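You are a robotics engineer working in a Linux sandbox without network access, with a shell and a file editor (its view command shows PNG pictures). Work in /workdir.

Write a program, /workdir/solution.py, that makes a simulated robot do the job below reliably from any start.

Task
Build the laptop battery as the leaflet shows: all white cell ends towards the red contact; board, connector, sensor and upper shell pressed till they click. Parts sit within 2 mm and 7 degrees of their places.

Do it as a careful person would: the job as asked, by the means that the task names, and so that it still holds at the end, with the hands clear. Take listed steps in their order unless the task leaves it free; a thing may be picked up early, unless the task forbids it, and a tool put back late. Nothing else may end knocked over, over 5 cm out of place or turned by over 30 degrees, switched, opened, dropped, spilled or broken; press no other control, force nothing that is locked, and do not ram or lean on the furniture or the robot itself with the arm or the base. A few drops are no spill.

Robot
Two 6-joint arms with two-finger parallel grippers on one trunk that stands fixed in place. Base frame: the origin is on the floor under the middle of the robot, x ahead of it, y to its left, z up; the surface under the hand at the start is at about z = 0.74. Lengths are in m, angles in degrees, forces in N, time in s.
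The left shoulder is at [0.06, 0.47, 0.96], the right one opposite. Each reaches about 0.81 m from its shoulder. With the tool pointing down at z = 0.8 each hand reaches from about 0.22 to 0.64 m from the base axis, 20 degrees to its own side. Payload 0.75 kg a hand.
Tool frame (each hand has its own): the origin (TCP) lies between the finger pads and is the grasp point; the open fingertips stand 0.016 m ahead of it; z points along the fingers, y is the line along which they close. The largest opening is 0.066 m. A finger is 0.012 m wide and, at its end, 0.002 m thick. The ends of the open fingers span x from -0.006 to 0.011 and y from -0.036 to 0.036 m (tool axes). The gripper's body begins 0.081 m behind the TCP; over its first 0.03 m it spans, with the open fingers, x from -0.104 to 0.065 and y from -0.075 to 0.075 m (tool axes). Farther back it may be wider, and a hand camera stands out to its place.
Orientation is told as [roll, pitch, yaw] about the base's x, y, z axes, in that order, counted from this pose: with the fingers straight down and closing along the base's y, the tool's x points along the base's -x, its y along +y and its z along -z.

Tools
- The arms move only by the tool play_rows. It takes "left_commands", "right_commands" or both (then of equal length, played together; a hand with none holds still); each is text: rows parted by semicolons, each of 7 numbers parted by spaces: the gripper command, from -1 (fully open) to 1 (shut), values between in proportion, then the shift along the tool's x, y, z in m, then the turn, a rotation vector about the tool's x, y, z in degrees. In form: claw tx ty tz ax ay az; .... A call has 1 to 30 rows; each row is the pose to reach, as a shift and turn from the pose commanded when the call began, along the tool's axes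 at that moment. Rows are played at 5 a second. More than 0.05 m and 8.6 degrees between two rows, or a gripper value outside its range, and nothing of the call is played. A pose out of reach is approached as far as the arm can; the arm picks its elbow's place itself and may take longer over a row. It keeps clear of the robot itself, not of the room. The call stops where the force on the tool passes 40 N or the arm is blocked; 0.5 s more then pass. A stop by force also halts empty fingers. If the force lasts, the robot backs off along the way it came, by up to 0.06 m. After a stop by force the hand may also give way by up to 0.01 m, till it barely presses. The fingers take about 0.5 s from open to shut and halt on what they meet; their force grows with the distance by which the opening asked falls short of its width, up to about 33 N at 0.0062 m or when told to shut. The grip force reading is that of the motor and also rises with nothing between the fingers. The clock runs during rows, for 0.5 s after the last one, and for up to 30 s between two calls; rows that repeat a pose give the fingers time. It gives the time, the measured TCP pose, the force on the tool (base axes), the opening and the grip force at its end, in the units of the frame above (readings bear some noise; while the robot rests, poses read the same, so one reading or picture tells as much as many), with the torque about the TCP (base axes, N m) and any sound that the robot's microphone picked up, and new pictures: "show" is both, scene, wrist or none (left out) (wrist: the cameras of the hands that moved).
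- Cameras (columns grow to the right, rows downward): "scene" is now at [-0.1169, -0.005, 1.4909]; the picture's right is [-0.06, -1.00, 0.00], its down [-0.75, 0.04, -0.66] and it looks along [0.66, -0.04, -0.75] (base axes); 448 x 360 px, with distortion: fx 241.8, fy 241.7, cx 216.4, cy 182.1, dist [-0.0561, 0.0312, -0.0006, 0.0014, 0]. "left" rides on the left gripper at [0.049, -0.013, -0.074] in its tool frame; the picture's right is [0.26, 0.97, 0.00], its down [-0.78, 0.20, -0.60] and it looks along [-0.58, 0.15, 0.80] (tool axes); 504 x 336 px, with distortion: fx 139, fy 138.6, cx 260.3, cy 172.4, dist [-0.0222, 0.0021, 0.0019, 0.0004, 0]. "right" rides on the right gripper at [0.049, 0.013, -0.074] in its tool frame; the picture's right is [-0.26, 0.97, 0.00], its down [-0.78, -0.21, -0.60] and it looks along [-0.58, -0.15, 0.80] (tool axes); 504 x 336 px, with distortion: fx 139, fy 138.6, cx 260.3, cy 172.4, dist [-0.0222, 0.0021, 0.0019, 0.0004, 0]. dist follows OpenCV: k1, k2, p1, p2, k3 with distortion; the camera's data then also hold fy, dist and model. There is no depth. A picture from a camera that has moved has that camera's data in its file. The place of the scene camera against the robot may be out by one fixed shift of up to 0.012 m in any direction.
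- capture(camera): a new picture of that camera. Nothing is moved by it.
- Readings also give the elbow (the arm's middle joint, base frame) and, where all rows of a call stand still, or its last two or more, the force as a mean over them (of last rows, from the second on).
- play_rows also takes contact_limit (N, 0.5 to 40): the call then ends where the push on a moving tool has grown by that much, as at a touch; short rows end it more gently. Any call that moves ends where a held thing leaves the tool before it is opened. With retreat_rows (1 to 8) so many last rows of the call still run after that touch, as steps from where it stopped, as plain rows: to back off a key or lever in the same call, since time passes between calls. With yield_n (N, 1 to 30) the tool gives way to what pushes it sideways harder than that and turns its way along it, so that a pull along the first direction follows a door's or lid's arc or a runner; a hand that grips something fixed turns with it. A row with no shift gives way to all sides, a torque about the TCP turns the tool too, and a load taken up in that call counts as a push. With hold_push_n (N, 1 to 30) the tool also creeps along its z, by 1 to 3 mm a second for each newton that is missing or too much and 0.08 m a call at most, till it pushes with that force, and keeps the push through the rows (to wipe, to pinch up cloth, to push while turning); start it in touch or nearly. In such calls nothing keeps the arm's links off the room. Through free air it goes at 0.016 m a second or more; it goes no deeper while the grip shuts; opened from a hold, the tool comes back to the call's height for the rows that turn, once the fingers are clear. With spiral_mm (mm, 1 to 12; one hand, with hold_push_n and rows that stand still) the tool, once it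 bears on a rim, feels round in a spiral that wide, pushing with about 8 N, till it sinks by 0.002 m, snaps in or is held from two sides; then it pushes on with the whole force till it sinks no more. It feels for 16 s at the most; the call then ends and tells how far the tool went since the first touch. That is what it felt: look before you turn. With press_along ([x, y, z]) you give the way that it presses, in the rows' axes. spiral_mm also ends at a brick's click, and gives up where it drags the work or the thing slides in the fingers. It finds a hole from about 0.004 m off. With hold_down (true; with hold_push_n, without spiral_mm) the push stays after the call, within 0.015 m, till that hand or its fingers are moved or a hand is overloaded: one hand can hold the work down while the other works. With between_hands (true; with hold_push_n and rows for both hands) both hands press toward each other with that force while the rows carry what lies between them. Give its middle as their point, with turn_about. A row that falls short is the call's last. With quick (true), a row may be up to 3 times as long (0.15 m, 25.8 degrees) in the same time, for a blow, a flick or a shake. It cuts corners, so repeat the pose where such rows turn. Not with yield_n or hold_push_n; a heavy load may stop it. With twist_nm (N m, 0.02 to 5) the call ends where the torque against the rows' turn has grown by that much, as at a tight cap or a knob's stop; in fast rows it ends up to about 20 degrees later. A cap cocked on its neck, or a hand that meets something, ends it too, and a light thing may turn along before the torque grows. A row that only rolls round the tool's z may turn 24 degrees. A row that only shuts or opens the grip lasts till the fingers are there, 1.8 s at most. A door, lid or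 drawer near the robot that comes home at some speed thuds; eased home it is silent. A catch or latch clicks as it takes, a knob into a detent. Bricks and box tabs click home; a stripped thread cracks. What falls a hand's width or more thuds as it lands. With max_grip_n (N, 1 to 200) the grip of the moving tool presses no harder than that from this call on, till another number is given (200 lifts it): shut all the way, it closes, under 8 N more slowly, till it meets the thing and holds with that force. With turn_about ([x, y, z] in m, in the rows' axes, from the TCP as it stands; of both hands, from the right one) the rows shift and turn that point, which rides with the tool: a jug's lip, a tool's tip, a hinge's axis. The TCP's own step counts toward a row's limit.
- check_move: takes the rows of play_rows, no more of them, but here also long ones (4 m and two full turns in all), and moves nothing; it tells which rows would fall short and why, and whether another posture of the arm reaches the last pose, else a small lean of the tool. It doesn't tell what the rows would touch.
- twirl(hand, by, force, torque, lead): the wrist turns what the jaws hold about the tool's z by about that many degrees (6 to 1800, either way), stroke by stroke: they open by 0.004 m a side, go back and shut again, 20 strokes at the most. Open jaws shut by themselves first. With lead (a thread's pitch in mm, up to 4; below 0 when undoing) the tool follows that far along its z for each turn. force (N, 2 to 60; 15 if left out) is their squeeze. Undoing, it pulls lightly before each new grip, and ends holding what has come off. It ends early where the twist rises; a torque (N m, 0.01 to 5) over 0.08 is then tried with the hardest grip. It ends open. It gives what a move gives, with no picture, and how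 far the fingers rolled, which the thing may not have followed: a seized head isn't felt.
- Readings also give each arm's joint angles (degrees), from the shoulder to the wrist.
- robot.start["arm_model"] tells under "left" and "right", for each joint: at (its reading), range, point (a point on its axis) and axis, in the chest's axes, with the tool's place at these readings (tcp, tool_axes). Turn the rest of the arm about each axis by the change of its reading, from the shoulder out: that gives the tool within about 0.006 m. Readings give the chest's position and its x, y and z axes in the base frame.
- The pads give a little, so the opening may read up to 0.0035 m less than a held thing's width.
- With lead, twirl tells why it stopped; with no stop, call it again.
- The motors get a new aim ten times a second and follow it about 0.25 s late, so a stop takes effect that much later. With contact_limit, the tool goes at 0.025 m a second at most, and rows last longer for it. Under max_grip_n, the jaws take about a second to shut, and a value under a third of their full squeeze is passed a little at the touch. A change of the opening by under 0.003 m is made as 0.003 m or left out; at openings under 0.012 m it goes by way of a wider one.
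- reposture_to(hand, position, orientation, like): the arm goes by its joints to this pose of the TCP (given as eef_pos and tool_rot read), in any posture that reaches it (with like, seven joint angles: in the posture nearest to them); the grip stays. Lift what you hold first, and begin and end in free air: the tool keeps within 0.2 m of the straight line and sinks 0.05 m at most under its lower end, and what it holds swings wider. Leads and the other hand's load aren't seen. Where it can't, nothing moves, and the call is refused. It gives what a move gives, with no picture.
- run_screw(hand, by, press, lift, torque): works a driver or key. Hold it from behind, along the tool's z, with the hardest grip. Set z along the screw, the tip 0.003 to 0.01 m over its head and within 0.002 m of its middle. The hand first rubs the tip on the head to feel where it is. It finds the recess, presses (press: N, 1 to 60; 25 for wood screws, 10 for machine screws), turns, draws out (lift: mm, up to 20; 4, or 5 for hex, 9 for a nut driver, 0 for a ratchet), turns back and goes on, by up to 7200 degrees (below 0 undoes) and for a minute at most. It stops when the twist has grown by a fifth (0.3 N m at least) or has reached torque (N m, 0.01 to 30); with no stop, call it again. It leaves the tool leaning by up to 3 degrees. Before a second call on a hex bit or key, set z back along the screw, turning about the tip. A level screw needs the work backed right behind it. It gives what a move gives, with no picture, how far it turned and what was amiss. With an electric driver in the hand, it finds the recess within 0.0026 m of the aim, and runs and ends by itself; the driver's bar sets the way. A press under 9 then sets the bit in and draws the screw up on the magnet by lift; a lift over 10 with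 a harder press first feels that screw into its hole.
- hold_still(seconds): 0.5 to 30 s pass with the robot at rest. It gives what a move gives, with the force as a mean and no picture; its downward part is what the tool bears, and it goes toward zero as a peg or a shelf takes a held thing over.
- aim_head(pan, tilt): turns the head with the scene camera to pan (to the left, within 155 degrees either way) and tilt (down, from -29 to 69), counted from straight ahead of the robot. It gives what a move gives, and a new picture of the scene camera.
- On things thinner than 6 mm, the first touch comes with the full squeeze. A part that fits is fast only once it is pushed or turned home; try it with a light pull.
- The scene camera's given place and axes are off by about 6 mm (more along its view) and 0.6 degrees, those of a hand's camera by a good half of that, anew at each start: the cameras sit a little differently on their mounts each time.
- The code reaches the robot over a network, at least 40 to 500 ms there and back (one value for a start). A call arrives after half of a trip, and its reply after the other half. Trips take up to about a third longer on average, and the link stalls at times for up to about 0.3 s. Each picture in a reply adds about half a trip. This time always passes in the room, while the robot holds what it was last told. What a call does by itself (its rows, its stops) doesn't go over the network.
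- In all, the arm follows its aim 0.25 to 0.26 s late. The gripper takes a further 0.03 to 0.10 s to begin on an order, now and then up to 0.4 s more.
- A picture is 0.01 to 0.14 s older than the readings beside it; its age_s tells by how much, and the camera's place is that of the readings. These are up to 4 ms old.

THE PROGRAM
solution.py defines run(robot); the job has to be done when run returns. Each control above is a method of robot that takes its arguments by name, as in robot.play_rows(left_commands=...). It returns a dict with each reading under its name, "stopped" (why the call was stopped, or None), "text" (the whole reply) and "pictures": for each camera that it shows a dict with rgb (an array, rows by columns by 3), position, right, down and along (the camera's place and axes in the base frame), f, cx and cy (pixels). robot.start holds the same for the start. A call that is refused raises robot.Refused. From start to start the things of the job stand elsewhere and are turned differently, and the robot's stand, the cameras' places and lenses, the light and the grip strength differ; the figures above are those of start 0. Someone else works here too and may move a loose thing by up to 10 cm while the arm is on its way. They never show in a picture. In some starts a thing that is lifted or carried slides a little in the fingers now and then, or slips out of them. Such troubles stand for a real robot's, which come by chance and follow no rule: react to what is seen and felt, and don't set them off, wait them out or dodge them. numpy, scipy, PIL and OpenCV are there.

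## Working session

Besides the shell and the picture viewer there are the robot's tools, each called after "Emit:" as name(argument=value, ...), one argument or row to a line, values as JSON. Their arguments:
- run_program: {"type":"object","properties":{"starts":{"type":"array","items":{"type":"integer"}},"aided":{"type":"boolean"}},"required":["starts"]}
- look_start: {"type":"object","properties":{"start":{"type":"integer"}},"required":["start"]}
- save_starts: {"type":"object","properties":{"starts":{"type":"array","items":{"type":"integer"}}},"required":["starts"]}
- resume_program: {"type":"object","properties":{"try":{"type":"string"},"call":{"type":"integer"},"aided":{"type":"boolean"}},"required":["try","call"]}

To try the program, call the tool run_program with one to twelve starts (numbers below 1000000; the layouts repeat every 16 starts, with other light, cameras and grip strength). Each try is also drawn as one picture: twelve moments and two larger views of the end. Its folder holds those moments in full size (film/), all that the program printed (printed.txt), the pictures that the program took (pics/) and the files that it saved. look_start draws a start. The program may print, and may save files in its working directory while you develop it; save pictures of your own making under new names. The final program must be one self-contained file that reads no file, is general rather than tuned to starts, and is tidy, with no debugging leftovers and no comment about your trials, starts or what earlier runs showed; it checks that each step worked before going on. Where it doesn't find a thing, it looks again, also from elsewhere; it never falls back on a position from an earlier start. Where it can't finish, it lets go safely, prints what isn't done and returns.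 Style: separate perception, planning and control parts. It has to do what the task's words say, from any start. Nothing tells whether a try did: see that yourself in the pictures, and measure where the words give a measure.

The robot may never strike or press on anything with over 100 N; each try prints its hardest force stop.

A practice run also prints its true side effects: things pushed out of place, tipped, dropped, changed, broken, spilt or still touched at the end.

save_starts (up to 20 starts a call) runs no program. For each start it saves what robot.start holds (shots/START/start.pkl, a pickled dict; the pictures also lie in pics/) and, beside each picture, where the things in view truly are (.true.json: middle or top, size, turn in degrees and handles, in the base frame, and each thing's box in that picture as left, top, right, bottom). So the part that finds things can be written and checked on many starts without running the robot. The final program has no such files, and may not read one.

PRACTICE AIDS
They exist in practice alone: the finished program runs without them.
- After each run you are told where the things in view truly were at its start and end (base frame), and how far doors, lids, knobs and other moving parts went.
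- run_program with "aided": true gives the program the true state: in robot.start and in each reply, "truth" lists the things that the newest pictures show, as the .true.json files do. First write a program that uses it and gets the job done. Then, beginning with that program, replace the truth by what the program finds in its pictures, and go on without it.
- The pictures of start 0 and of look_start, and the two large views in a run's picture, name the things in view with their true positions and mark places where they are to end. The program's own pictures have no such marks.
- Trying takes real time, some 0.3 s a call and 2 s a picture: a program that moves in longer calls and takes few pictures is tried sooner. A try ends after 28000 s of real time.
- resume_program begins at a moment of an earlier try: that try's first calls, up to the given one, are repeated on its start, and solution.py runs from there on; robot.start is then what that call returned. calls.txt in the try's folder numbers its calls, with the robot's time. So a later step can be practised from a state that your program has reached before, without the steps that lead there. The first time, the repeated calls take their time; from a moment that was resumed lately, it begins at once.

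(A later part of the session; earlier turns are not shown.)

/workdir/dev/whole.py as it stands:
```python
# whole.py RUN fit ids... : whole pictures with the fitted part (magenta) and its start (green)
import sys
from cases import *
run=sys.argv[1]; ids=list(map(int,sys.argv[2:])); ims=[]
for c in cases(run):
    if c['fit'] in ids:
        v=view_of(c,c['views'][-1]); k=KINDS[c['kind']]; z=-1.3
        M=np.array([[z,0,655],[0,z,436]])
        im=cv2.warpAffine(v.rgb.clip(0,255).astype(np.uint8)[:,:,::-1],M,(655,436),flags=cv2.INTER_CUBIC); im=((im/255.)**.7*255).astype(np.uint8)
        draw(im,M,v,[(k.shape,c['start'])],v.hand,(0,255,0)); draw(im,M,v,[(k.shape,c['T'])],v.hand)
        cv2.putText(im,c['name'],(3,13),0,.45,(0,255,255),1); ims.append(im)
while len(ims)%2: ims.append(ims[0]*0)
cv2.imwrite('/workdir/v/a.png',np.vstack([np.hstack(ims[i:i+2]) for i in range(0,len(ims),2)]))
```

```bash
cd /workdir && cat src/h_handle.py
```

```text
# ======================================================================================
# Control: looking round, and handling parts
# ======================================================================================

class Rig:
    """Both arms and the bench, with the moves through free air and the looks at the table."""

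    def __init__(self, robot):
        self.robot, self.bench, self.ear = robot, Bench(), Ear()
        self.arms = [Arm(robot, side, self.ear) for side in ("left", "right")]
        self.arms[1].other, self.arms[0].other = self.arms
        self.planner = Planner(self.bench, self.arms)

    def travel(self, arm, goal, **how):
        return arm.run(self.planner.route(arm, goal), **how)

    @staticmethod
    def parked(arm):
        return pointing([300, 380 * arm.sign, 1000], -30 * arm.sign)

    def park(self, arm):
        if distance(arm.tool, self.parked(arm))[0] > 40:
            self.travel(arm, self.parked(arm))

    def make_way(self, arm):
        self.park(arm.other)

    def scene(self):
        return View(self.robot.capture(camera="scene")["pictures"]["scene"])

    def get_ready(self):
        """Find the lower shell, learn how the hands and their cameras truly sit, and find the parts."""
        bench = self.bench
        for arm in self.arms:
            self.park(arm)
        scene = self.scene()
        score, bench.shell = find_shell(scene)
        for pan in 0, 25, -25:
            if score < 0.6:
                scene = View(self.robot.aim_head(pan=pan, tilt=52)["pictures"]["scene"])
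                score, bench.shell = find_shell(scene)
        if score < 0.6:
            raise Trouble("the lower shell is not to be seen")
        scene.rgb *= table_gain(scene, bench.shell)
        views = []
        for arm in self.arms:
            wide = self.look_over(arm)
            arm.gain = np.median([table_gain(view, bench.shell) for view in wide], 0)
            for view in wide:
                view.rgb *= arm.gain
            views += wide + self.calibrate(arm)
            self.park(arm)
        bench.take_stock([view.arm.place(view) for view in views] + [scene], KINDS, True)

    def look_over(self, arm):
        spots = (320, 400), (480, 400), (470, 170), (320, 90)
        return [self.travel(arm, pointing([x, y * arm.sign, 950]), show=True) for x, y in spots]

    def calibrate(self, arm):
        views = []
        for seed in range(3):
            fresh = []
            for goal, opening in zip(self.planner.sights(arm, seed), (OPEN, OPEN, 36, OPEN, 36)):
                arm.opening = opening
                fresh.append(self.travel(arm, goal, show=True))
            calibrate_camera(arm, fresh[:4])
            views += fresh
            missed = [view for k, view in enumerate(fresh) if not self.bench.register(view, k < 3)]
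            if sum(not self.bench.register(view) for view in missed) <= 1:
                note("calibrated", arm.side, arm.calibration.x[:15])  #dev
                return views
        raise Trouble("the %s hand's camera does not make out the lower shell" % arm.side)

    def search(self, kind, everywhere):
        """Look closely where a part was last seen and, if need be, over the whole table."""
        bench, views, spots = self.bench, [], self.bench.last_seen.get(kind, [])[:1]
        for arm in self.arms:
            goals = [goal for spot in spots for goal in self.planner.closer_sights(arm, spot)]
            if goals or everywhere or not spots:
                self.make_way(arm)
                arm.opening = OPEN
                views += [self.travel(arm, goal, show=True) for goal in goals]
                views += self.look_over(arm) if everywhere or not spots else []
                self.park(arm)
        scene = self.scene()
        scene.rgb *= table_gain(scene, bench.shell)
        bench.take_stock(views + [scene], [kind], not everywhere and not spots)

    def look_at_shell(self):
        """Pictures of the whole lower shell from close by."""
        arm, views = self.arms[0 if self.bench.shell[1, 3] > 0 else 1], []
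        self.make_way(arm)
        arm.opening = OPEN
        for goal in self.planner.sights(arm, 0)[1:4]:
            views.append(self.travel(arm, goal, show=True))
            self.bench.register(views[-1])
        return views


class Handler:
    """Picks parts up, passes them on and sets them down. A step ends early, with nothing amiss,
    where a closer look shows that it has to be planned anew."""

    ROUGH, NEAR = np.array([6, 6, 4, 5, 5, 7.0]), np.array([2, 2, 2, 1.5, 1.5, 2])
    SLIPPED = np.array([1.5, 0.3, 1.0, 2, 3.5, 1.2])

    def __init__(self, rig):
        self.rig, self.bench, self.planner = rig, rig.bench, rig.planner

    def watch(self, part, view, spread=SLIPPED):
        """See that a part is still in the hand, and how."""
        if part.dropped:
            raise Trouble("the %s has slipped out" % part.kind.name)
        self.bench.locate_held(part, view, spread)

    def sight(self, part, views, spread):
        if not self.bench.locate(part, views, spread):
            self.bench.lose(part)
            raise Trouble("the %s is not where it was seen" % part.kind.name)

    def close_on(self, part, grasp):
        """The last of the way to a part, and the grip."""
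        arm, goal = grasp.arm, part.lying @ grasp.tool
        part.tries, part.shaky = part.tries + 1, True
        arm.settle(drawn_back(goal, 11), 1.0)
        arm.move(goal, 5, free=False)
        arm.settle(goal, 1.2, tries=2, free=False)
        miss = arm.miss(goal)
        note("at the grasp", arm.side, miss)  #dev
        if np.linalg.norm(miss) > 4.5:
            raise Trouble("the fingers do not get to the %s" % part.kind.name)
        if miss[2] < -0.8 and not part.holder:
            arm.relax()
        arm.grip(0, 5)
        note("gap %.1f of %.1f" % (arm.gap, grasp.width))  #dev
        if not max(0.45 * grasp.width, grasp.width - 4) < arm.gap < grasp.width + 0.5:
            raise Trouble("the fingers have not got the %s" % part.kind.name)
        part.grasped(arm, grasp.width)

    def look_for_pins(self, part, arm):
        """Look at the connector from the side till it is plain which edge has the pins."""
        for goal in self.planner.side_sights(arm, part):
            if part.undecided:
                arm.opening = OPEN
                self.sight(part, [self.rig.travel(arm, goal, show=True)], self.ROUGH)

    def come_to(self, part, grasp):
        """Bring the open fingers up to a part, and tell whether the grasp still fits it."""
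        arm, planned = grasp.arm, part.lying
        if part.kind is CONNECTOR and part.undecided:
            self.look_for_pins(part, arm)
            if distance(planned, part.lying)[1] > 25:
                return False
        arm.opening = max(spread_for(grasp.width), 30)
        views = [self.rig.travel(arm, drawn_back(part.lying @ grasp.tool, 45), show=True)]
        self.sight(part, views, self.ROUGH)
        tips = apply(part.lying @ grasp.tool, finger_cloud(arm.opening))
        for other in self.bench.parts:
            if other is not part and other.place is None and clearance(tips, [(other.kind.solid, other.lying)]) < 8:
                self.bench.locate(other, views, self.ROUGH / 2)
        if distance(planned, part.lying)[1] > 25 or np.isinf(
                self.planner.stand_cost(arm, part.lying @ grasp.tool[None], spread_for(grasp.width), part, 0.3)[0]):
            return False
        arm.opening, planned = spread_for(grasp.width), part.lying
        views.append(arm.move(drawn_back(planned @ grasp.tool, 15), 15, show=True))
        self.sight(part, views, self.NEAR)
        return distance(planned, part.lying)[1] < 25

    def pick(self, part, grasp):
        if part.tries > 4:
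            self.bench.lose(part)
            raise Trouble("the %s cannot be picked up" % part.kind.name)
        part.tries += 1
        self.planner.tried.append(part.lying @ grasp.tool)
        self.rig.make_way(grasp.arm)
        if self.come_to(part, grasp):
            self.close_on(part, grasp)
        self.planner.tried.pop()
        if part.holder:
            self.watch(part, grasp.arm.move(shift(0, 0, 24) @ grasp.arm.tool, 8, show=True))

    def hand_over(self, part, giving, taking):
        giver, taker, planned = giving.arm, taking.arm, part.in_hand
        self.rig.park(taker)
        self.watch(part, self.rig.travel(giver, self.planner.meeting(giving, taking) @ giving.tool, show=True))
        if np.greater(distance(planned, part.in_hand), (3, 8)).any():
            return
        part.lying, taker.opening = part.pose, max(spread_for(taking.width), 30)
        self.rig.travel(taker, drawn_back(part.lying @ taking.tool, 70))
        views = []
        for way, spread in (38, [2.5, 3, 1, 1.5, 1.5, 1.5]), (13, [1.5, 1.5, 0.6, 1.2, 1.2, 1.2]):
            views.append(taker.move(drawn_back(part.lying @ taking.tool, way), 15, show=True))
            self.bench.locate_offered(part, views, spread)
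            if distance(planned, part.in_hand)[1] > 45:
                return taker.move(drawn_back(taker.tool, 60))
            taker.opening = spread_for(taking.width)
        part.regrasps += 1
        self.close_on(part, taking)
        giver.grip(spread_for(giving.width))
        giver.move(drawn_back(giver.tool, 55), 12)
        self.rig.park(giver)
        self.watch(part, taker.grip(0, 0, show=True))

    def let_go(self, part):
        """Ease off without lifting, open the fingers, draw them off and see where the part stays."""
        arm = part.holder
        if part.kind is CELL:
            arm.relax()
        else:
            arm.bear(arm.tool, -1.5 * Z, 1)
        part.released()
        arm.grip(loosened(part.kind, part.width))
        arm.move(drawn_back(arm.tool, 12), 4, free=False)
        arm.opening = max(arm.opening, 30)
        return arm.move(drawn_back(arm.tool, 16), 8, show=True)

    def set_down(self, part, taking=None):
        arm = part.holder
        spot = self.planner.stopover(part, Grasp(arm, inv(part.in_hand), part.width), taking)[1]
        if spot is None:
            raise Trouble("there is no room for the %s" % part.kind.name)
        self.rig.make_way(arm)
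        self.watch(part, self.rig.travel(arm, shift(0, 0, 22) @ spot @ inv(part.in_hand), show=True))
        spot = min((spot @ twin for twin in part.kind.twins), key=lambda T: distance(T, part.pose)[1])
        arm.move(shift(0, 0, 4) @ spot @ inv(part.in_hand), 8)
        arm.bear(spot @ inv(part.in_hand), -2.5 * Z, 4)
        part.regrasps += 1
        self.sight(part, [self.let_go(part)], self.NEAR)

    def touch(self, arm, tool):
        """Bring shut fingertips down on something, and give the pose in which they bear on it."""
        arm.settle(shift(0, 0, 7) @ tool, 1.0)
        for depth in 1.5, 4, 7:
            arm.move(shift(0, 0, -depth) @ tool, 3, free=False)
            if arm.miss(shift(0, 0, -depth) @ tool)[2] < -1.2:
                break
        return arm.tool

    def lift_off(self, arm):
        arm.relax()
        arm.move(shift(0, 0, 14) @ arm.tool, 5, free=False)
        arm.opening = 36
        return arm.move(drawn_back(arm.tool, 20), 10, show=True)

    def pull_nearer(self, part):
        """Hook the fingertips behind a part that is too far away to be gripped, and draw it nearer."""
        plan = self.planner.pull(part)
        if not plan:
            self.bench.lose(part)
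            raise Trouble("the %s is out of reach" % part.kind.name)
        arm, tool, way, moved = plan
        note("pull", arm.side, tool[:3, 3], tool[:3, 2], way)  #dev
        self.rig.make_way(arm)
        planned, arm.opening = part.lying, 36
        self.sight(part, [self.rig.travel(arm, drawn_back(shift(0, 0, 12) @ tool, 35), show=True)], self.ROUGH)
        if np.greater(distance(planned, part.lying), (8, 10)).any():
            return
        tool, arm.opening = part.lying @ inv(planned) @ tool, 0
        arm.move(shift(0, 0, 12) @ tool, 12)
        arm.settle(shift(0, 0, 9) @ tool, 1.5)
        arm.move(shift(0, 0, -3) @ tool, 3, free=False)
        arm.bear(shift(way - 4 * Z) @ tool, unit(way) - 0.5 * Z, 18)
        note("pulled", arm.miss(shift(way) @ tool))  #dev
        part.lying, part.tries = moved, 0
        arm.move(shift(-4 * unit(way)) @ arm.tool, 2, free=False)
        self.sight(part, [self.lift_off(arm)], 1.5 * self.ROUGH)
```

```bash
cd /workdir && cat src/i_fit.py src/j_job.py
```

```text
# ======================================================================================
# Control: putting parts into the lower shell
# ======================================================================================

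class Fitter(Handler):
    """The joints are too soft and sticky to hit a slot exactly. So one corner of a part goes in
    first, with room to spare, and is then pushed against the slot's end, which guides the rest."""

    SPARE = 2.5
    AIMS = (0, 0), (0, 1), (0.6, 0), (-0.6, 1.5), (0, 3), (1.2, 1), (-1.2, 1), (0, -1), (0.6, 2.5), (-0.6, 0)

    def check(self, part, view, carried=False):
        """See how the hand stands to the shell, and the part to the hand."""
        self.bench.register(view)
        self.watch(part, view, self.SLIPPED * (1 if carried else part.kind.plain))

    def snapped(self, part):
        return part.kind.catch > 0 and self.rig.ear.clicked

    def put_in(self, part, place):
        kind = part.kind
        self.rig.make_way(part.holder)
        _, spin, entry = self.planner.entry(part, place)
        part.reframe(spin)
        try:
            if not (self.fold_on if kind is LID else self.lead_in)(part, entry):
                return
        except Trouble:
            if not self.snapped(part):
                raise
        view = self.let_go(part)
        if kind is not LID:
            part.lying = self.bench.seat(place) @ shift(0, 0, 1 + kind.catch / 2)
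        if kind is CONNECTOR and not self.snapped(part):
            part.doubt()
        self.review(part, place, view)

    def carry(self, part, tool, slip):
        """Bring a part over the shell, and tell whether it is still held as it was."""
        planned = part.in_hand
        self.check(part, self.rig.travel(part.holder, tool, show=True), True)
        return np.less(distance(planned, part.in_hand), (slip, 8)).all()

    def lead_in(self, part, entry):
        """Bring a part into its slot and, if it is held near its middle, press it home.
        False if that has to be planned anew."""
        arm, kind = part.holder, part.kind

        def tool(*where, **how):
            return entry.pose(*where, **how) @ inv(part.in_hand)

        if not self.carry(part, tool(kind.mouth + 20, 1, self.SPARE), 3):
            return False
        part.twins, part.evidence = part.twins[:1], part.evidence[:1]
        if kind in (CONNECTOR, SENSOR):
            self.feel_height(part, entry, tool)
        for across, back in self.AIMS:
            if self.lead_toe(part, entry, tool, across, self.SPARE + back) and self.lower_heel(part, entry, tool):
                arm.bear(entry.last @ inv(part.in_hand), 0.4 * entry.ahead, 3)
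                note("level", entry.state(part.pose))  #dev
                if kind is CELL or self.work_down(part, entry, tool):
                    break
            if self.snapped(part):
                break
            arm.relax()
        else:
            self.planner.tried.append(arm.tool)
            raise Trouble("the %s does not find its slot" % kind.name)
        for room in 3.5, 5.0:
            if kind.catch and not self.snapped(part) and abs(part.grip) < 20:
                self.grip_higher(part, entry, room)
                self.press(part, arm, -self.bench.shell[:3, 0])
        return True

    def grip_higher(self, part, entry, room):
        """Shift the fingers up on a part that stands in its slot, so that they stay clear of the rim as it goes home."""
        arm, tips = part.holder, apply(entry.seat @ inv(part.in_hand), finger_cloud(part.width))
        rise = TABLE_Z + RIM + room - tips[:, 2].min()
        note("rise %.1f" % rise)  #dev
        if rise > 1:
            arm.relax()
            part.released()
            arm.grip(part.width + 5)
            goal = shift(rise * Z) @ arm.tool
            arm.move(goal, free=False)
            arm.settle(goal, (1.5, 1.5, 0.7), tries=2, free=False)
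            arm.grip(0, 5)
            note("regripped gap %.1f" % arm.gap, arm.miss(goal))  #dev
            part.grasped(arm, part.width)

    def feel_height(self, part, entry, tool):
        """Stand a part on the wall beside its slot, which tells how far out the hand's height is."""
        arm, wall = part.holder, RIM - FLOOR
        self.check(part, arm.move(tool(wall + 6, across=-2.2), 4, show=True))
        arm.settle(tool(wall + 3.5, across=-2.2), 0.9)
        arm.move(tool(wall - 5.5, across=-2.2), 2.5, free=False)
        error = np.mean(entry.state(part.pose)[:2]) - wall
        note("felt", entry.state(part.pose), "error %.1f" % error)  #dev
        if abs(error) < 3.5:
            entry.seat = shift(error * Z) @ entry.seat

    def lead_toe(self, part, entry, tool, across, back):
        """Dip the toe, and tell whether it has gone into the slot."""
        arm, top = part.holder, max(part.kind.mouth, RIM - FLOOR)
        self.check(part, arm.move(tool(top + 5, 1, back, across), 4, show=True))
        tolerance = 1.2 - 0.6 * np.abs(entry.aside)
        arm.settle(tool(top + 3, 1, back, across), tolerance, part.in_hand @ entry.toe)
        note("hover", entry.state(part.pose))  #dev
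        arm.move(tool(entry.deep - 0.4, 1, back, across), 2.5, free=False)
        note("dip", entry.state(part.pose), "wanted %.1f" % entry.deep)  #dev
        return entry.state(part.pose).toe < (entry.deep + top) / 2

    def lower_heel(self, part, entry, tool):
        """Push the toe against the slot's end and let the heel down, if need be swinging it from side to side;
        tell whether it may have gone in. A tall part is pushed less, or it would turn in the fingers."""
        arm, kind = part.holder, part.kind
        ease = min(1, 9 / kind.half[2])
        for force, swings in (0.8, [0]), (1.6, [0, 1, -1]), (2.6, [0, 2, -2]):
            arm.bear(tool(entry.deep - 0.4, 1), ease * force * (entry.ahead - 0.7 * Z), 3)
            state = entry.state(part.pose)
            note("slide", state)  #dev
            if state.back < -4:
                return False
            for swing in swings if state.back < 1.2 or force > 2.5 else ():
                yaw = entry.end * np.degrees(swing / 2 / kind.half[1])
                arm.bear(tool(entry.low, entry.slant, 0, swing / 2, yaw),
                         ease * force * (entry.ahead - Z) + 0.3 * swing * entry.aside)
                note("heel", entry.state(part.pose))  #dev
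                if entry.state(part.pose).heel < kind.mouth - 1.2:
                    return True
        return kind.catch > 0

    def work_down(self, part, entry, tool):
        """Rock a part under a light push till it is down, and tell whether it is."""
        arm, kind, height = part.holder, part.kind, np.inf
        enough = (kind.catch + kind.mouth) / 2 if kind.catch else 3.2
        for amount in 0, 1, 1.8, 2.5:
            for along, across in ((1, 1), (-1, -1), (1, -1), (-1, 1)) if amount else ():
                push = amount * (0.5 * along * entry.ahead + 0.3 * across * entry.aside)
                arm.bear(tool(0, yaw=along * across * amount * 15 / kind.half[1]), push - 2.5 * Z, rest=0)
            self.check(part, arm.bear(tool(0), -2.5 * Z, show=True))
            note("down", entry.state(part.pose))  #dev
            before, height = height, max(entry.state(part.pose)[:2])
            if height < kind.catch + 1.2 or before - 0.4 < height < enough or self.snapped(part):
                break
        return height < enough

    def press(self, part, arm, inward):
        """Press down harder and harder till a part clicks. A slight slant keeps the shell from tipping."""
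        start = arm.tool
        for force in range(6, 27 if part.kind.catch else 9, 2):
            arm.bear(start, force * (0.08 * inward - Z), 1)
            note("press", force, "reads %.0f" % arm.force, -arm.miss(start))  #dev
            if self.snapped(part) or arm.force > 33 or np.linalg.norm(arm.miss(start)) > 7:
                break

    def review(self, part, place, view):
        """See whether a part that has been let go sits in its place. A click is proof of that."""
        bench, spread = self.bench, part.kind.plain * np.array([1, 1, 3, 3, 3, 1.5])
        bench.register(view)
        if self.snapped(part):
            return bench.seat_part(part, place)
        if part.kind is LID:
            part.lying = bench.seat(place) @ shift(0, 0, 2)
            seen = bench.locate(part, self.rig.look_at_shell(), self.ROUGH)
        else:
            seen = bench.locate(part, [view], spread)
        for goal in () if seen else self.planner.closer_sights(view.arm, part.lying[:3, 3]):
            view = self.rig.travel(view.arm, goal, show=True)
            bench.register(view)
            seen = seen or bench.locate(part, [view], 2 * spread)
        offset = bench.offset(part, place)
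        note("review", part.kind.name, offset.ravel(), seen)  #dev
        if not seen:
            bench.lose(part)
            raise Trouble("the %s is not in its place" % part.kind.name)
        if not part.kind.catch and max(np.abs(offset[:, :2]).max(), offset[:, 2].max()) < 3:
            bench.seat_part(part, place)

    def is_started(self, part, place):
        """Whether a loose part is in its slot, but not home, and pressing on it may help."""
        offset = self.bench.offset(part, place)
        return part.presses < 3 and np.abs(offset[:, :2]).max() < 2.5 and offset[:, 2].max() < part.kind.mouth - 1.0

    def press_home(self, part, place):
        """Press on the higher half of a part that is in its slot."""
        bench, heights = self.bench, self.bench.offset(part, place)[:, 2]
        part.presses += 1
        view = self.press_on(part, 0.5 * min(part.kind.half[1], 50) * np.clip(heights[1] - heights[0], -1, 1))
        part.lying = shift((bench.seat(place)[2, 3] - part.lying[2, 3]) / 2 * Z) @ part.lying
        self.review(part, place, view)

    def press_on(self, part, along):
        """Press with the fingertips on top of a part, that far from its middle, and give a picture of it."""
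        bench, across = self.bench, heading(part.lying[:3, 1]) - 90

        def point():
            return apply(part.lying, along * Y) + part.kind.half[2] * Z

        cost, arm, tool = self.planner.touch(part, [point() + 3 * Z], (across, across + 180))
        if np.isinf(cost):
            raise Trouble("the %s cannot be pressed" % part.kind.name)
        self.rig.make_way(arm)
        tool, arm.opening = shift(-point() - 3 * Z) @ tool, 36
        view = self.rig.travel(arm, drawn_back(shift(point()) @ tool, 25), show=True)
        bench.register(view)
        bench.locate(part, [view], self.NEAR / 2)
        arm.opening = 0
        self.touch(arm, shift(point()) @ tool)
        self.press(part, arm, -bench.shell[:3, 0])
        return self.lift_off(arm)

    def fold_on(self, lid, entry):
        """Hook a front corner of the upper shell over the lip, draw it up to the lip, and fold it down.
        It is pressed at once only if it is held near its middle. False if that has to be planned anew."""
        arm, seat, end, central = lid.holder, entry.seat, 1 if lid.grip > 0 else -1, abs(lid.grip) < 62
        corners = LID.half * [(-1, end, -1), (-1, -end, -1), (1, end, -1), (1, -end, -1)]
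        inward = seat[:3, 0] - end * seat[:3, 1]

        def tool(height, out=(0, 0), tilt=0.0, roll=0.0):
            tipped = about(shift(corners[0]), [0, 0, 0, -end * tilt, -roll, 0])
            return seat @ shift(-out[0], end * out[1], height) @ tipped @ inv(lid.in_hand)

        def state():
            return apply(inv(seat) @ lid.pose, corners) - corners

        if not self.carry(lid, tool(26, (65, 0)), 5):
            return False
        arm.move(tool(22), 15)
        arm.settle(tool(20, (0, 0), 0.7, 4), 1.0)
        arm.move(tool(6, (0.5, 0.5), 0.7, 4), 4)
        for count, out in enumerate([(1, 1), (1, 1), (2, 2), (0.3, 2), (2, 0.3)]):
            if count:
                arm.relax()
            arm.move(tool(4.5, out, 0.7, 4), 3, free=False)
            arm.settle(tool(4, out, 0.7, 4), 0.8)
            note("lid hover", state().ravel())  #dev
            arm.bear(tool(-1, out, 0.7, 4), -1.0 * Z, 3)
            note("lid corner", state().ravel())  #dev
            arm.bear(tool(0, (0, 0), 0.7, 4), 1.5 * inward - 1.5 * Z, 3)
            note("lid drawn", state().ravel())  #dev
            arm.bear(tool(0, (0, 0), 0, 4), 1.5 * inward - 2 * Z, 2)
            note("lid edge", state().ravel())  #dev
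            arm.bear(tool(0), 1.0 * inward - 3 * Z, 4)
            note("lid folded", state().ravel())  #dev
            self.check(lid, arm.bear(tool(0), -4 * Z, show=True))
            note("lid seen", state().ravel())  #dev
            level = state()[:, 2].max() < 5.5
            if central:
                self.press(lid, arm, 0 * X)
            note("lid pressed", state().ravel())  #dev
            if self.snapped(lid) or level and (count > 1 or not central):
                break
        return True
# ======================================================================================
# The job
# ======================================================================================

class Job:
    """Takes the steps of the leaflet in their order, each till its part is seen in place."""

    MOVES, SEARCHES, DEAR = 24, 4, 12.0

    def __init__(self, robot):
        self.rig = Rig(robot)
        self.bench, self.planner, self.hands = self.rig.bench, self.rig.planner, Fitter(self.rig)
        self.steps = [(kind, place) for kind in KINDS for place in kind.places]

    def done(self, place):
        return any(part.place is place for part in self.bench.parts)

    def loose(self, kind):
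        return [part for part in self.bench.parts if part.kind is kind and part.place is None]

    def fill(self, kind, place):
        searches = pulls = 0
        self.rig.ear.clicked = False
        for _ in range(self.MOVES):
            trace_move(self)  #dev
            try:
                parts = self.loose(kind)
                held = [part for part in parts if part.holder]
                started = [part for part in parts if not part.holder and self.hands.is_started(part, place)]
                if not parts:
                    searches += 1
                    if searches > self.SEARCHES:
                        return
                    self.rig.search(kind, searches > 1)
                elif started:
                    self.hands.press_home(started[0], place)
                else:
                    near = [part for part in parts if np.abs(self.bench.offset(part, place)).max() < 40]
                    plans = [(*self.planner.holds(part, place), part) for part in held or near or parts]
                    cost, series, part = min(plans, key=lambda plan: plan[0])
                    note("plan", kind.name, "%.1f" % cost, series and [(g.arm.side, g.in_air) for g in series], part.pose[:3, 3])  #dev
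                    awkward = (cost > self.DEAR or part.tries > 3) and kind is not CELL and not self.bench.in_shell(part)
                    if not held and (series is None or awkward and pulls < 3):
                        pulls += 1
                        self.hands.pull_nearer(part)
                    else:
                        self.advance(part, place, series)
            except Trouble as trouble:
                note("TROUBLE", trouble)  #dev
                self.recover()
            if self.done(place):
                return

    def advance(self, part, place, series):
        if not part.holder:
            self.hands.pick(part, series[0])
        elif series is None:
            self.hands.set_down(part)
        elif len(series) == 1:
            self.hands.put_in(part, place)
        elif series[1].in_air:
            self.hands.hand_over(part, *series[:2])
        else:
            self.hands.set_down(part, series[1])

    def recover(self):
        """After trouble: notice what has been dropped, and get the hands clear of things, empty ones first."""
        for part in [part for part in self.bench.parts if part.holder and part.dropped]:
            self.bench.lose(part)
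        holders = [part.holder for part in self.bench.parts]
        for arm in sorted(self.rig.arms, key=lambda arm: arm in holders):
            try:
                if arm in holders:
                    arm.move(shift(0, 0, 20) @ arm.tool, 5, free=False)
                elif distance(arm.tool, self.rig.parked(arm))[0] > 40:
                    arm.grip(min(arm.gap + 8, OPEN) if arm.gap > SHUT and arm.opening == 0 else arm.opening)
                    arm.move(drawn_back(arm.tool, 40), 8, free=False)
            except Trouble:
                pass

    def mend(self):
        """If a catch has been heard to let go, press again on the parts that have one, the nearest first."""
        ear, parts = self.rig.ear, [part for part in self.bench.parts if part.kind.catch and part.place is not None]
        spots = [(part, along) for part in parts for along in ((0, -30, 30) if part.kind is BOARD else (0,))]
        spots.sort(key=lambda spot: np.linalg.norm(apply(spot[0].lying, spot[1] * Y) - ear.popped_at))
        for part, along in spots:
            if ear.caught < len(parts):
                note("MEND", part.kind.name, along)  #dev
                ear.clicked = False
                try:
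                    self.hands.press_on(part, along)
                except Trouble:
                    self.recover()
                self.bench.seat_part(part, part.place)
        ear.caught = len(parts)

    def work(self):
        """Before the upper shell hides them, it is seen that all the parts are still in their places."""
        self.rig.get_ready()
        for _ in range(3):
            self.take_steps(self.steps[:-1])
            if self.bench.count_seated(self.rig.look_at_shell()):
                return self.take_steps(self.steps[-1:])
        raise Trouble("the parts do not stay in their places")

    def take_steps(self, steps):
        for kind, place in steps:
            if not self.done(place):
                trace_step(self, kind, place)  #dev
                self.fill(kind, place)
                if not self.done(place):
                    raise Trouble("the %s could not be fitted" % kind.name)
                self.mend()

    def clear_away(self):
        """Set down what is still held, and take the hands away."""
        for _ in range(3):
            try:
                for part in [part for part in self.bench.parts if part.holder]:
                    self.hands.set_down(part)
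                for arm in self.rig.arms:
                    self.rig.park(arm)
                return
            except Trouble:
                self.recover()


def run(robot):
    job = Job(robot)
    trace_start(job)  #dev
    try:
        job.work()
    except Trouble as trouble:
        print("Stopped: %s." % trouble)
    job.clear_away()
    left = [kind.name for kind, place in job.steps if not job.done(place)]
    print("Not done: %s." % ", ".join(left) if left else "The battery is built.")
    trace_end()  #dev
```

View /workdir/runs/022_start139/film.png

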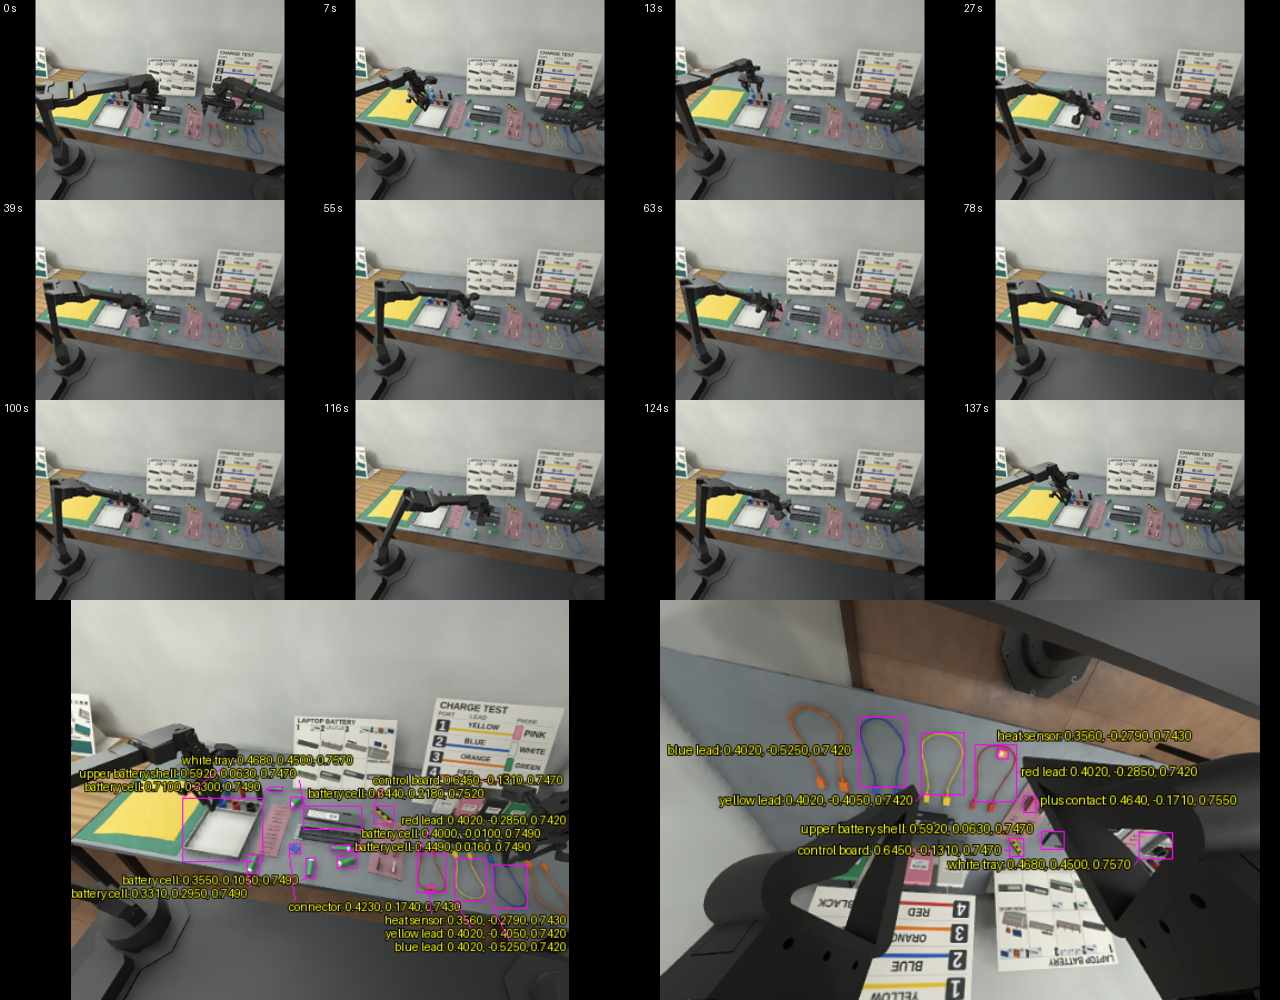

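```bash
cd /workdir && dev/py dev/whole.py 022_start139 1 2 3 4 5 9 11 19 && grep -n "def find_shell" -A45 src/d_detect.py; grep -n "def sights" -A25 src/f_plan.py; cat src/e_kin.py | sed -n '/class Calibration/,$p'
```

```text
375:    def sights(self, arm, seed):
376-        """Five poses from which a hand sees much of the lower shell, in postures as unlike as may be."""
377-        chance, shell = np.random.default_rng(seed), self.bench.shell
378-        tools = np.array([pointing(shell[:3, 3] + (x, arm.sign * y, z), *angles) for x, y, z, *angles in
379-                          chance.uniform((-90, 0, 55, -180, 0, -180), (30, 170, 90, 180, 30, 180), (2000, 6))])
380-        tools = tools[np.isfinite(self.stand_cost(arm, tools, OPEN))]
381-        seen = apply(inv(tools) @ shell, [(x, y, 10) for x in (-25, 25) for y in np.linspace(-110, 110, 12)])
382-        seen = ((abs(seen[..., 0] - 57) < 53) & (abs(seen[..., 1]) < 130)).sum(1)
383-        tools = tools[seen >= np.percentile(seen, 70)]
384-        q = arm.calibration.posture(tools) * [2, 2, 1, 2, 2, 0.6]
385-        chosen = [abs(q[:, 3:] - [0, 140, 0]).sum(1).argmin()]
386-        for _ in range(4):
387-            chosen.append(np.linalg.norm(q[:, None] - q[chosen], axis=2).min(1).argmax())
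388-        return tools[sorted(chosen, key=lambda k: q[k, 5])]
389-
390-    def best_sights(self, arm, tools, costs, apart):
391-        """Up to three of some poses for looking from, well apart from each other."""
392-        costs = (costs + self.stand_cost(arm, tools, OPEN) + self.bench.clutter.depth(apply(tools, hand_cloud(OPEN)))
393-                 + abs(arm.calibration.posture(tools)[:, 5]) / 90)
394-        chosen = []
395-        while len(chosen) < 3 and costs.min() < 9:
396-            chosen.append(tools[costs.argmin()])
397-            costs[np.linalg.norm(tools[:, :2, 3] - chosen[-1][:2, 3], axis=1) < apart] = np.inf
398-        return chosen
399-
400-    def tools_round(self, spot, low, high, lean, count):
class Calibration:
    """A Kalman filter for how the true tool pose differs from the read one: joint offsets, a
    shift of the shoulder and of the tool, sag, and a rest that holds only near one posture."""

    LASTING = np.array([1.4, 0.4, 0.5, 3.0, 2.5, 2.5, 10.0, 10.0, 3.0, 1.0, 0.7, 1.0, 0.4, 0.4, 0.5])
    LOCAL = np.array([0.7, 0.7, 0.7, 0.3, 0.3, 0.3])

    def __init__(self, chain):
        self.chain, self.q = chain, np.zeros(6)
        self.x = np.zeros(21)
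        self.P = np.diag(np.r_[self.LASTING, self.LOCAL] ** 2)

    @staticmethod
    def offsets(q, x):
        upper, fore, hand = np.sin(np.radians([q[..., 1], q[..., 1] + q[..., 2], q[..., 1] + q[..., 2] + q[..., 4]]))
        load = np.stack([0 * fore, 0.6 * (upper + fore) - 1, fore - 1, 0 * fore, hand, 0 * fore], -1)
        return x[:6] + load * x[[12, 12, 13, 13, 14, 14]]

    def tool(self, q, x=None):
        """The true tool pose at these joint readings."""
        x = self.x if x is None else x
        return shift(x[6:9]) @ self.chain.forward(q + self.offsets(q, x)) @ shift(x[9:12]) @ from_vector(x[15:])

    def posture(self, T):
        """The joint readings at which the tool truly has that pose."""
        x = self.x
        q = self.chain.inverse(shift(-x[6:9]) @ T @ inv(shift(x[9:12]) @ from_vector(x[15:])))
        return q - self.offsets(q - self.offsets(q, x), x)

    def margin(self, T):
        return self.chain.margin(self.posture(T))

    def move_to(self, q):
        keep = np.r_[np.ones(15), np.full(6, np.exp(-np.linalg.norm((q - self.q) / [20, 20, 30, 60, 60, 90])))]
        self.q, self.x = q, self.x * keep
        self.P = self.P * np.outer(keep, keep) + np.diag(np.r_[np.zeros(15), self.LOCAL ** 2] * (1 - keep ** 2))

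    def jacobian(self):
        back = inv(self.tool(self.q))
        return np.array([to_vector(back @ self.tool(self.q, self.x + 0.01 * e)) for e in np.eye(21)]).T * 100

    def doubt(self):
        """A matrix that turns six unit normal numbers into an error of the tool pose."""
        J = self.jacobian()
        return np.linalg.cholesky(J @ self.P @ J.T + np.eye(6) * 0.02 ** 2)

    def learn(self, found, covariance):
        """Take in what a picture told about those six numbers."""
        gain = self.P @ self.jacobian().T @ np.linalg.inv(self.doubt()).T
        self.x = self.x + gain @ found
        self.P = self.P - gain @ (np.eye(6) - covariance) @ gain.T


class Lag:
    """A Kalman filter for how far each joint rests from its command: it sags under the arm's
    weight, and friction holds it back against the way that it last went."""

    USUAL = np.array([[0, 0, 0.08, 0], [0, -1.0, 0.15, 0.85], [0, -0.4, 0.2, 0.2],
                      [0, 0, 0.12, 0], [0, -0.1, 0.23, 0], [0, 0, 0.14, 0]])
    DOUBT = np.array([[0.1, 0, 0.1, 0], [0.2, 0.7, 0.1, 0.3], [0.2, 0.4, 0.1, 0.15],
                      [0.1, 0, 0.1, 0], [0.2, 0.3, 0.1, 0], [0.1, 0, 0.1, 0]])

    def __init__(self):
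        self.x, self.P = self.USUAL.copy(), self.DOUBT[:, None] ** 2 * np.eye(4)

    @staticmethod
    def terms(q, way):
        upper, fore, hand = np.sin(np.radians([q[1] + 11, q[1] + q[2], q[1] + q[2] + q[4]]))
        load = np.array([0, 0.7 * upper + 0.3 * fore, fore, 0, hand, 0])
        return np.c_[np.ones(6), load, way, way * load]

    def expected(self, q, way):
        return (self.terms(q, way) * self.x).sum(1)

    def learn(self, q, way, lag, travelled):
        self.P = self.P + np.diag([1, 0, 0.05, 0]) * (0.07 ** 2 + 0.1 ** 2 * min(travelled / 20, 1))
        terms = self.terms(q, way)
        spread = np.einsum("jab,jb->ja", self.P, terms)
        gain = spread / ((spread * terms).sum(1, keepdims=True) + 0.15 ** 2)
        self.x = self.x + gain * np.clip(lag - self.expected(q, way), -1, 1)[:, None]
        self.P = self.P - gain[:, :, None] * spread[:, None]Traceback (most recent call last):
  File "/workdir/dev/whole.py", line 13, in <module>
    cv2.imwrite('/workdir/v/a.png',np.vstack([np.hstack(ims[i:i+2]) for i in range(0,len(ims),2)]))
                                   ~~~~~~~~~^^^^^^^^^^^^^^^^^^^^^^^^^^^^^^^^^^^^^^^^^^^^^^^^^^^^^^
    return _nx.concatenate(arrs, 0, dtype=dtype, casting=casting)
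           ~~~~~~~~~~~~~~~^^^^^^^^^^^^^^^^^^^^^^^^^^^^^^^^^^^^^^^
ValueError: need at least one array to concatenate
```

```bash
cd /workdir && cat dev/whole.py dev/fits.py dev/full.py; ls runs/022_start139 runs/022_start139/fit; cat dev/trace.py
```

```text
# whole.py RUN fit ids... : whole pictures with the fitted part (magenta) and its start (green)
import sys
from cases import *
run=sys.argv[1]; ids=list(map(int,sys.argv[2:])); ims=[]
for c in cases(run):
    if c['fit'] in ids:
        v=view_of(c,c['views'][-1]); k=KINDS[c['kind']]; z=-1.3
        M=np.array([[z,0,655],[0,z,436]])
        im=cv2.warpAffine(v.rgb.clip(0,255).astype(np.uint8)[:,:,::-1],M,(655,436),flags=cv2.INTER_CUBIC); im=((im/255.)**.7*255).astype(np.uint8)
        draw(im,M,v,[(k.shape,c['start'])],v.hand,(0,255,0)); draw(im,M,v,[(k.shape,c['T'])],v.hand)
        cv2.putText(im,c['name'],(3,13),0,.45,(0,255,255),1); ims.append(im)
while len(ims)%2: ims.append(ims[0]*0)
cv2.imwrite('/workdir/v/a.png',np.vstack([np.hstack(ims[i:i+2]) for i in range(0,len(ims),2)]))
import sys,glob,cv2
from mont import mont
ims=[]
for a in sys.argv[1:]:
    if '_' in a: run=glob.glob('/workdir/runs/%s*/fit'%a)[0]; continue
    i,j=map(int,(a.split('-')*2)[:2]) if '-' in a else (int(a),int(a))
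    ims+=[cv2.imread('%s/%03d.jpg'%(run,k)) for k in range(i,j+1)]
ims=[i for i in ims if i is not None]
mont(ims,min(5,len(ims)),'v/a.png')
# full.py RUN fit ids... : whole pictures (turned) with the shell and nest as believed
import sys
from cases import *
run=sys.argv[1]; ids=list(map(int,sys.argv[2:])); ims=[]
for c in cases(run):
    if c['fit'] in ids:
        v=view_of(c,c['views'][-1]); k=KINDS[c['kind']]
        px=v.project(apply(c['shell'],np.concatenate(NEST.corners))); px=px[np.isfinite(px).all(1)]
        lo,hi=px.min(0).clip(0),px.max(0).clip(max=(503,335)); m=(lo+hi)/2; size=660; h=min(max(hi-lo)/2+6,120); z=-size/2/h
        M=np.array([[z,0,size/2-z*m[0]],[0,z,size/2-z*m[1]]])
        im=cv2.warpAffine(v.rgb.clip(0,255).astype(np.uint8)[:,:,::-1],M,(size,size),flags=cv2.INTER_CUBIC); im=((im/255.)**.6*255).astype(np.uint8)
        draw(im,M,v,[(SHELL,c['shell'])],v.hand+[(NEST,c['shell'])]); draw(im,M,v,[(NEST,c['shell'])],v.hand+[(SHELL,c['shell'])],(0,255,0))
        cv2.putText(im,c['name'],(3,13),0,.45,(0,255,255),1); ims.append(im)
while len(ims)%2: ims.append(ims[0]*0)
cv2.imwrite('/workdir/v/a.png',np.vstack([np.hstack(ims[i:i+2]) for i in range(0,len(ims),2)]))
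runs/022_start139:
calls.pkl
calls.txt
cases.pkl
film
film.png
fit
log.txt
pics
printed.txt
solution.py

runs/022_start139/fit:
000.jpg
001.jpg
002.jpg
003.jpg
004.jpg
005.jpg
006.jpg
007.jpg
008.jpg
009.jpg
010.jpg
011.jpg
012.jpg
013.jpg
014.jpg
015.jpg
016.jpg
017.jpg
018.jpg
019.jpg
020.jpg
021.jpg
022.jpg
023.jpg
024.jpg
import pickle, time, os
np.set_printoptions(suppress=True,linewidth=220,precision=2)
TR=dict(calls=[],fits=[],t0=time.time(),ims=[],n=0,verbose=True)
def trace_call(arm,free):
    TR['calls'].append((arm.side,arm.chain.inverse(arm.command),arm.q.copy(),arm.way.copy(),free,arm.reply['t'],np.r_[arm.reply[arm.side+'_wrist_force'],arm.reply[arm.side+'_wrist_torque']],arm.gap,arm.opening))
    TR['t']=arm.reply['t']
    txt=[l for l in arm.reply['text'].split('\n') if any(k in l for k in('sound','click','thud','crack','heard'))]
    if txt: note('SOUND',txt)
    if arm.reply['stopped']: note('STOPPED',str(arm.reply['stopped'])[:160].replace('\n',' '))
    if 'out of reach' in arm.reply['text']: note('SHORT',[l[:170] for l in arm.reply['text'].split('\n') if 'out of reach' in l])
    if truth_of(arm.reply): TR['truth']=truth_of(arm.reply)
def fmt(a):
    if hasattr(a,'_fields'): return ' '.join('%s %.1f'%x for x in zip(a._fields,a))
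    if isinstance(a,np.ndarray): return '['+' '.join('%.1f'%x for x in a.ravel())+']'
    if isinstance(a,list) and a and isinstance(a[0],tuple): return ' '.join('('+','.join(str(x) if not isinstance(x,(float,np.floating)) else '%g'%round(float(x),2) for x in t)+')' for t in a)
    return str(a)
def note(*a):
    with open('log.txt','a') as f: print('[%d %.0f]'%(TR['robot']._n,TR.get('t',0)),*map(fmt,a),file=f)
def trace_start(job):
    TR['robot']=job.rig.robot; TR['job']=job
    if 'dev_start' in globals(): dev_start(job)
def state_of(job):
    B=job.bench
    return dict(n=TR['robot']._n,shell=B.shell,play=B.play,clutter=B.clutter.__dict__,
        parts=[dict(p.__dict__,kind=KINDS.index(p.kind),holder=None,place=None if p.place is None else [q is p.place for q in p.kind.places].index(True)) for p in B.parts],
        arms=[dict(cal=(a.calibration.x,a.calibration.P,a.calibration.q),lag=(a.lag.x,a.lag.P),mount=a.mount,gain=a.gain,way=a.way,opening=a.opening,command=a.command) for a in job.rig.arms])
def trace_step(job,kind,place):
    k=[p is place for _,p in job.steps].index(True); note('=== STEP',k,kind.name,'cpu %.0f'%time.process_time())
    os.makedirs('st',exist_ok=True); pickle.dump(state_of(job),open('st/%d.pkl'%k,'wb'))
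def picture_of(view,bodies,others=(),label='',size=330,focus=None):
    o=Outline(view,bodies,others,400)
    px=o.locate(o.edges(bodies))[0] if len(o.edge) else np.array([[0,0],[view.width,view.height]])
    lo,hi=px.min(0)-10,px.max(0)+10
    if focus is not None: lo,hi=focus[:2],focus[2:]
    c,h=(np.add(lo,hi))/2,max(np.subtract(hi,lo).max()/2,35); z=size/(2*h)
    M=np.array([[-z,0,size/2+z*c[0]],[0,-z,size/2+z*c[1]]])
    im=cv2.warpAffine(view.rgb.clip(0,255).astype(np.uint8)[:,:,::-1],M,(size,size),flags=cv2.INTER_CUBIC)
    im=((im/255.)**.7*255).astype(np.uint8)
    for u,v in px@M[:,:2].T+M[:,2]:
        if 0<=u<size-1 and 0<=v<size-1: im[int(v+.5),int(u+.5)]=(255,0,255)
    cv2.putText(im,label,(3,13),0,.42,(0,255,255),1)
    return im
def keep_image(im):
    os.makedirs('fit',exist_ok=True); cv2.imwrite('fit/%03d.jpg'%TR['n'],im,[cv2.IMWRITE_JPEG_QUALITY,92]); TR['n']+=1
def trace_fit(tag,fit,*more):
    if not TR['verbose']: return
    view,place,others=fit.sights[-1]
    note(' fit',TR['n'],tag,'agr %.2f len %d'%(fit.agreement,fit.length),fit.x[:6],*more)
    keep_image(picture_of(view,place(fit.x),others,'%d %s %.2f'%(TR['n'],tag,fit.agreement)))
def trace_end():
    pickle.dump(TR['calls'],open('calls.pkl','wb')); note('real %.0f cpu %.0f'%(time.time()-TR['t0'],time.process_time()))
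def truth_of(o):
    t=o.get('truth',[]); return t['things'] if isinstance(t,dict) else t
def truth_pose(t):
    T=shift(np.array(t['centre'])*1000); n=t['name']
    if 'contact' in n: return T@turn(Z,t['yaw'])
    if n in('control board','connector','heat sensor'): return T@turn(Z,t['yaw']+270)@turn(Y,t['tilt'])
    return T@turn(Z,t['yaw']+90)@turn(X,0)
LIMIT,STEP_LIMIT=3200,600
class Enough(BaseException): pass
def trace_view(view): view.n=TR['robot']._n; view.truth=truth_of(view.arm.reply); view.side=view.arm.side; view.gain=view.arm.gain
def trace_move(job):
    if TR.get('t',0)>LIMIT or TR.get('t',0)-TR['t_step']>STEP_LIMIT: note('OUT OF TIME'); trace_end(); raise Enough
_step=trace_step
def trace_step(job,kind,place): TR['t_step']=TR.get('t',0); _step(job,kind,place)
_run=run
def run(robot):
    try: _run(robot)
    except Enough: print('out of time')
TR['cases']=[]
def true_frame(B):
    y=min((-90,-40,10,60,110,160),key=lambda y:abs(y-B.shell[1,3])); x=min((448,498),key=lambda x:abs(x-B.shell[0,3]))
    return B.shell@shift(-x,-y,-740)
def trace_case(B,part,views,spread,bodies,tag,T,seen):
    start=bodies(np.zeros(len(spread)),UPRIGHT)[0][1]; v=views[-1]; F=true_frame(B); true=None
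    ts=[t for t in v.truth if t['name']==part.kind.name]
    if ts:
        t=min(ts,key=lambda t:np.linalg.norm(apply(F,np.array(t['centre'])*1000)-start[:3,3])); c=apply(F,np.array(t['centre'])*1000)
        true=dict(t,at=c); d=T[:3,3]-c
        note('   truth',tag,'err',d,'tool',d@v.tool[:3,:3],'start off %.1f'%np.linalg.norm(start[:3,3]-c),'tilt',t['tilt'],'' if seen else 'UNSEEN')
    TR['cases'].append(dict(fit=TR['n']-1,tag=tag,kind=KINDS.index(part.kind),start=start,T=T,seen=seen,spread=np.array(spread),true=true,F=F,shell=B.shell,twins=part.twins,
        in_hand=part.in_hand,holder_gap=part.holder.gap if part.holder else None,others=[(KINDS.index(p.kind),p.pose) for p in B.parts if p is not part],
        views=[dict(n=w.n,side=w.side,pose=w.pose,tool=w.tool,gap=w.gap,gain=w.gain,q=w.q) for w in views]))
_end=trace_end
def trace_end(): pickle.dump(TR['cases'],open('cases.pkl','wb')); _end()
```

```bash
cd /workdir && dev/py dev/fits.py 022_start139 1-5 9-13 18-22; grep -n "def find_shell" -A40 src/*.py | cut -d- -f3- | cut -c1-160
```

```text
src/d_detect.py:104:def find_shell(view):
    """The pose of the lower shell by its looks from above, and how well they match."""
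    step, eye = 3.0, view.pose[:3, 3]
    xs, ys = np.arange(180, 820, step), np.arange(-620, 620, step)
    plan = sample(view, view.rgb, level(xs, ys, TABLE_Z + 5))
    patch = level(np.arange(-49, 50, 1.0), np.arange(-139, 140, 1.0), TABLE_Z + 5)
    best = -1.0, None
    for yaw in (0, -6, 6, 180):
        rays = (patch + 450 * X - eye).reshape(-1, 3)
        T = shift(450, 0, TABLE_Z) @ turn(Z, yaw)
        looks = cast([(SHELL, T), (NEST, T)], eye, rays)[1].reshape(patch.shape).astype(np.float32)
        looks = cv2.resize(cv2.GaussianBlur(looks, (0, 0), 3), None, fx=1 / step, fy=1 / step, interpolation=cv2.INTER_AREA)
        _, score, _, (column, row) = cv2.minMaxLoc(cv2.matchTemplate(plan, looks, cv2.TM_CCOEFF_NORMED))
        if score > best[0]:
            best = score, shift(xs[row] + 48, ys[column] + 138, TABLE_Z) @ turn(Z, yaw)
    return best


class Survey:
    """Pictures of the table from many places, taken together. Known bodies are left out of
    account; those of the backdrop may have something lying on them."""

    STEP = 2.5
    XS, YS = np.arange(200, 800, STEP), np.arange(-600, 600, STEP)

    def __init__(self, views, known, backdrop=()):
        self.views, self.known, self.backdrop = views, known, list(backdrop)
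        self.open = [self.open_pixels(view, view.hand + known) for view in views]
        self.tones = [tones(view.rgb) for view in views]
        self.on_rest = cv2.blur(np.float32(self.plan(PINK, level(self.XS, self.YS, TABLE_Z + 6)) > 0.25), (17, 17))

    @staticmethod
    def open_pixels(view, bodies):
        """1 where a picture shows none of the bodies."""
        grid = np.stack(np.meshgrid(np.arange(1, view.width, 3), np.arange(1, view.height, 3)), -1)
        free = np.isinf(cast(bodies, view.pose[:3, 3], view.rays(grid))[0]).reshape(grid.shape[:2])
        return cv2.resize(cv2.erode(np.float32(free), np.ones((3, 3))), (view.width, view.height))

    def sharpness(self, view, points):
        """Pixels for each square mm of table at these points."""
        rays = points - view.pose[:3, 3]
```

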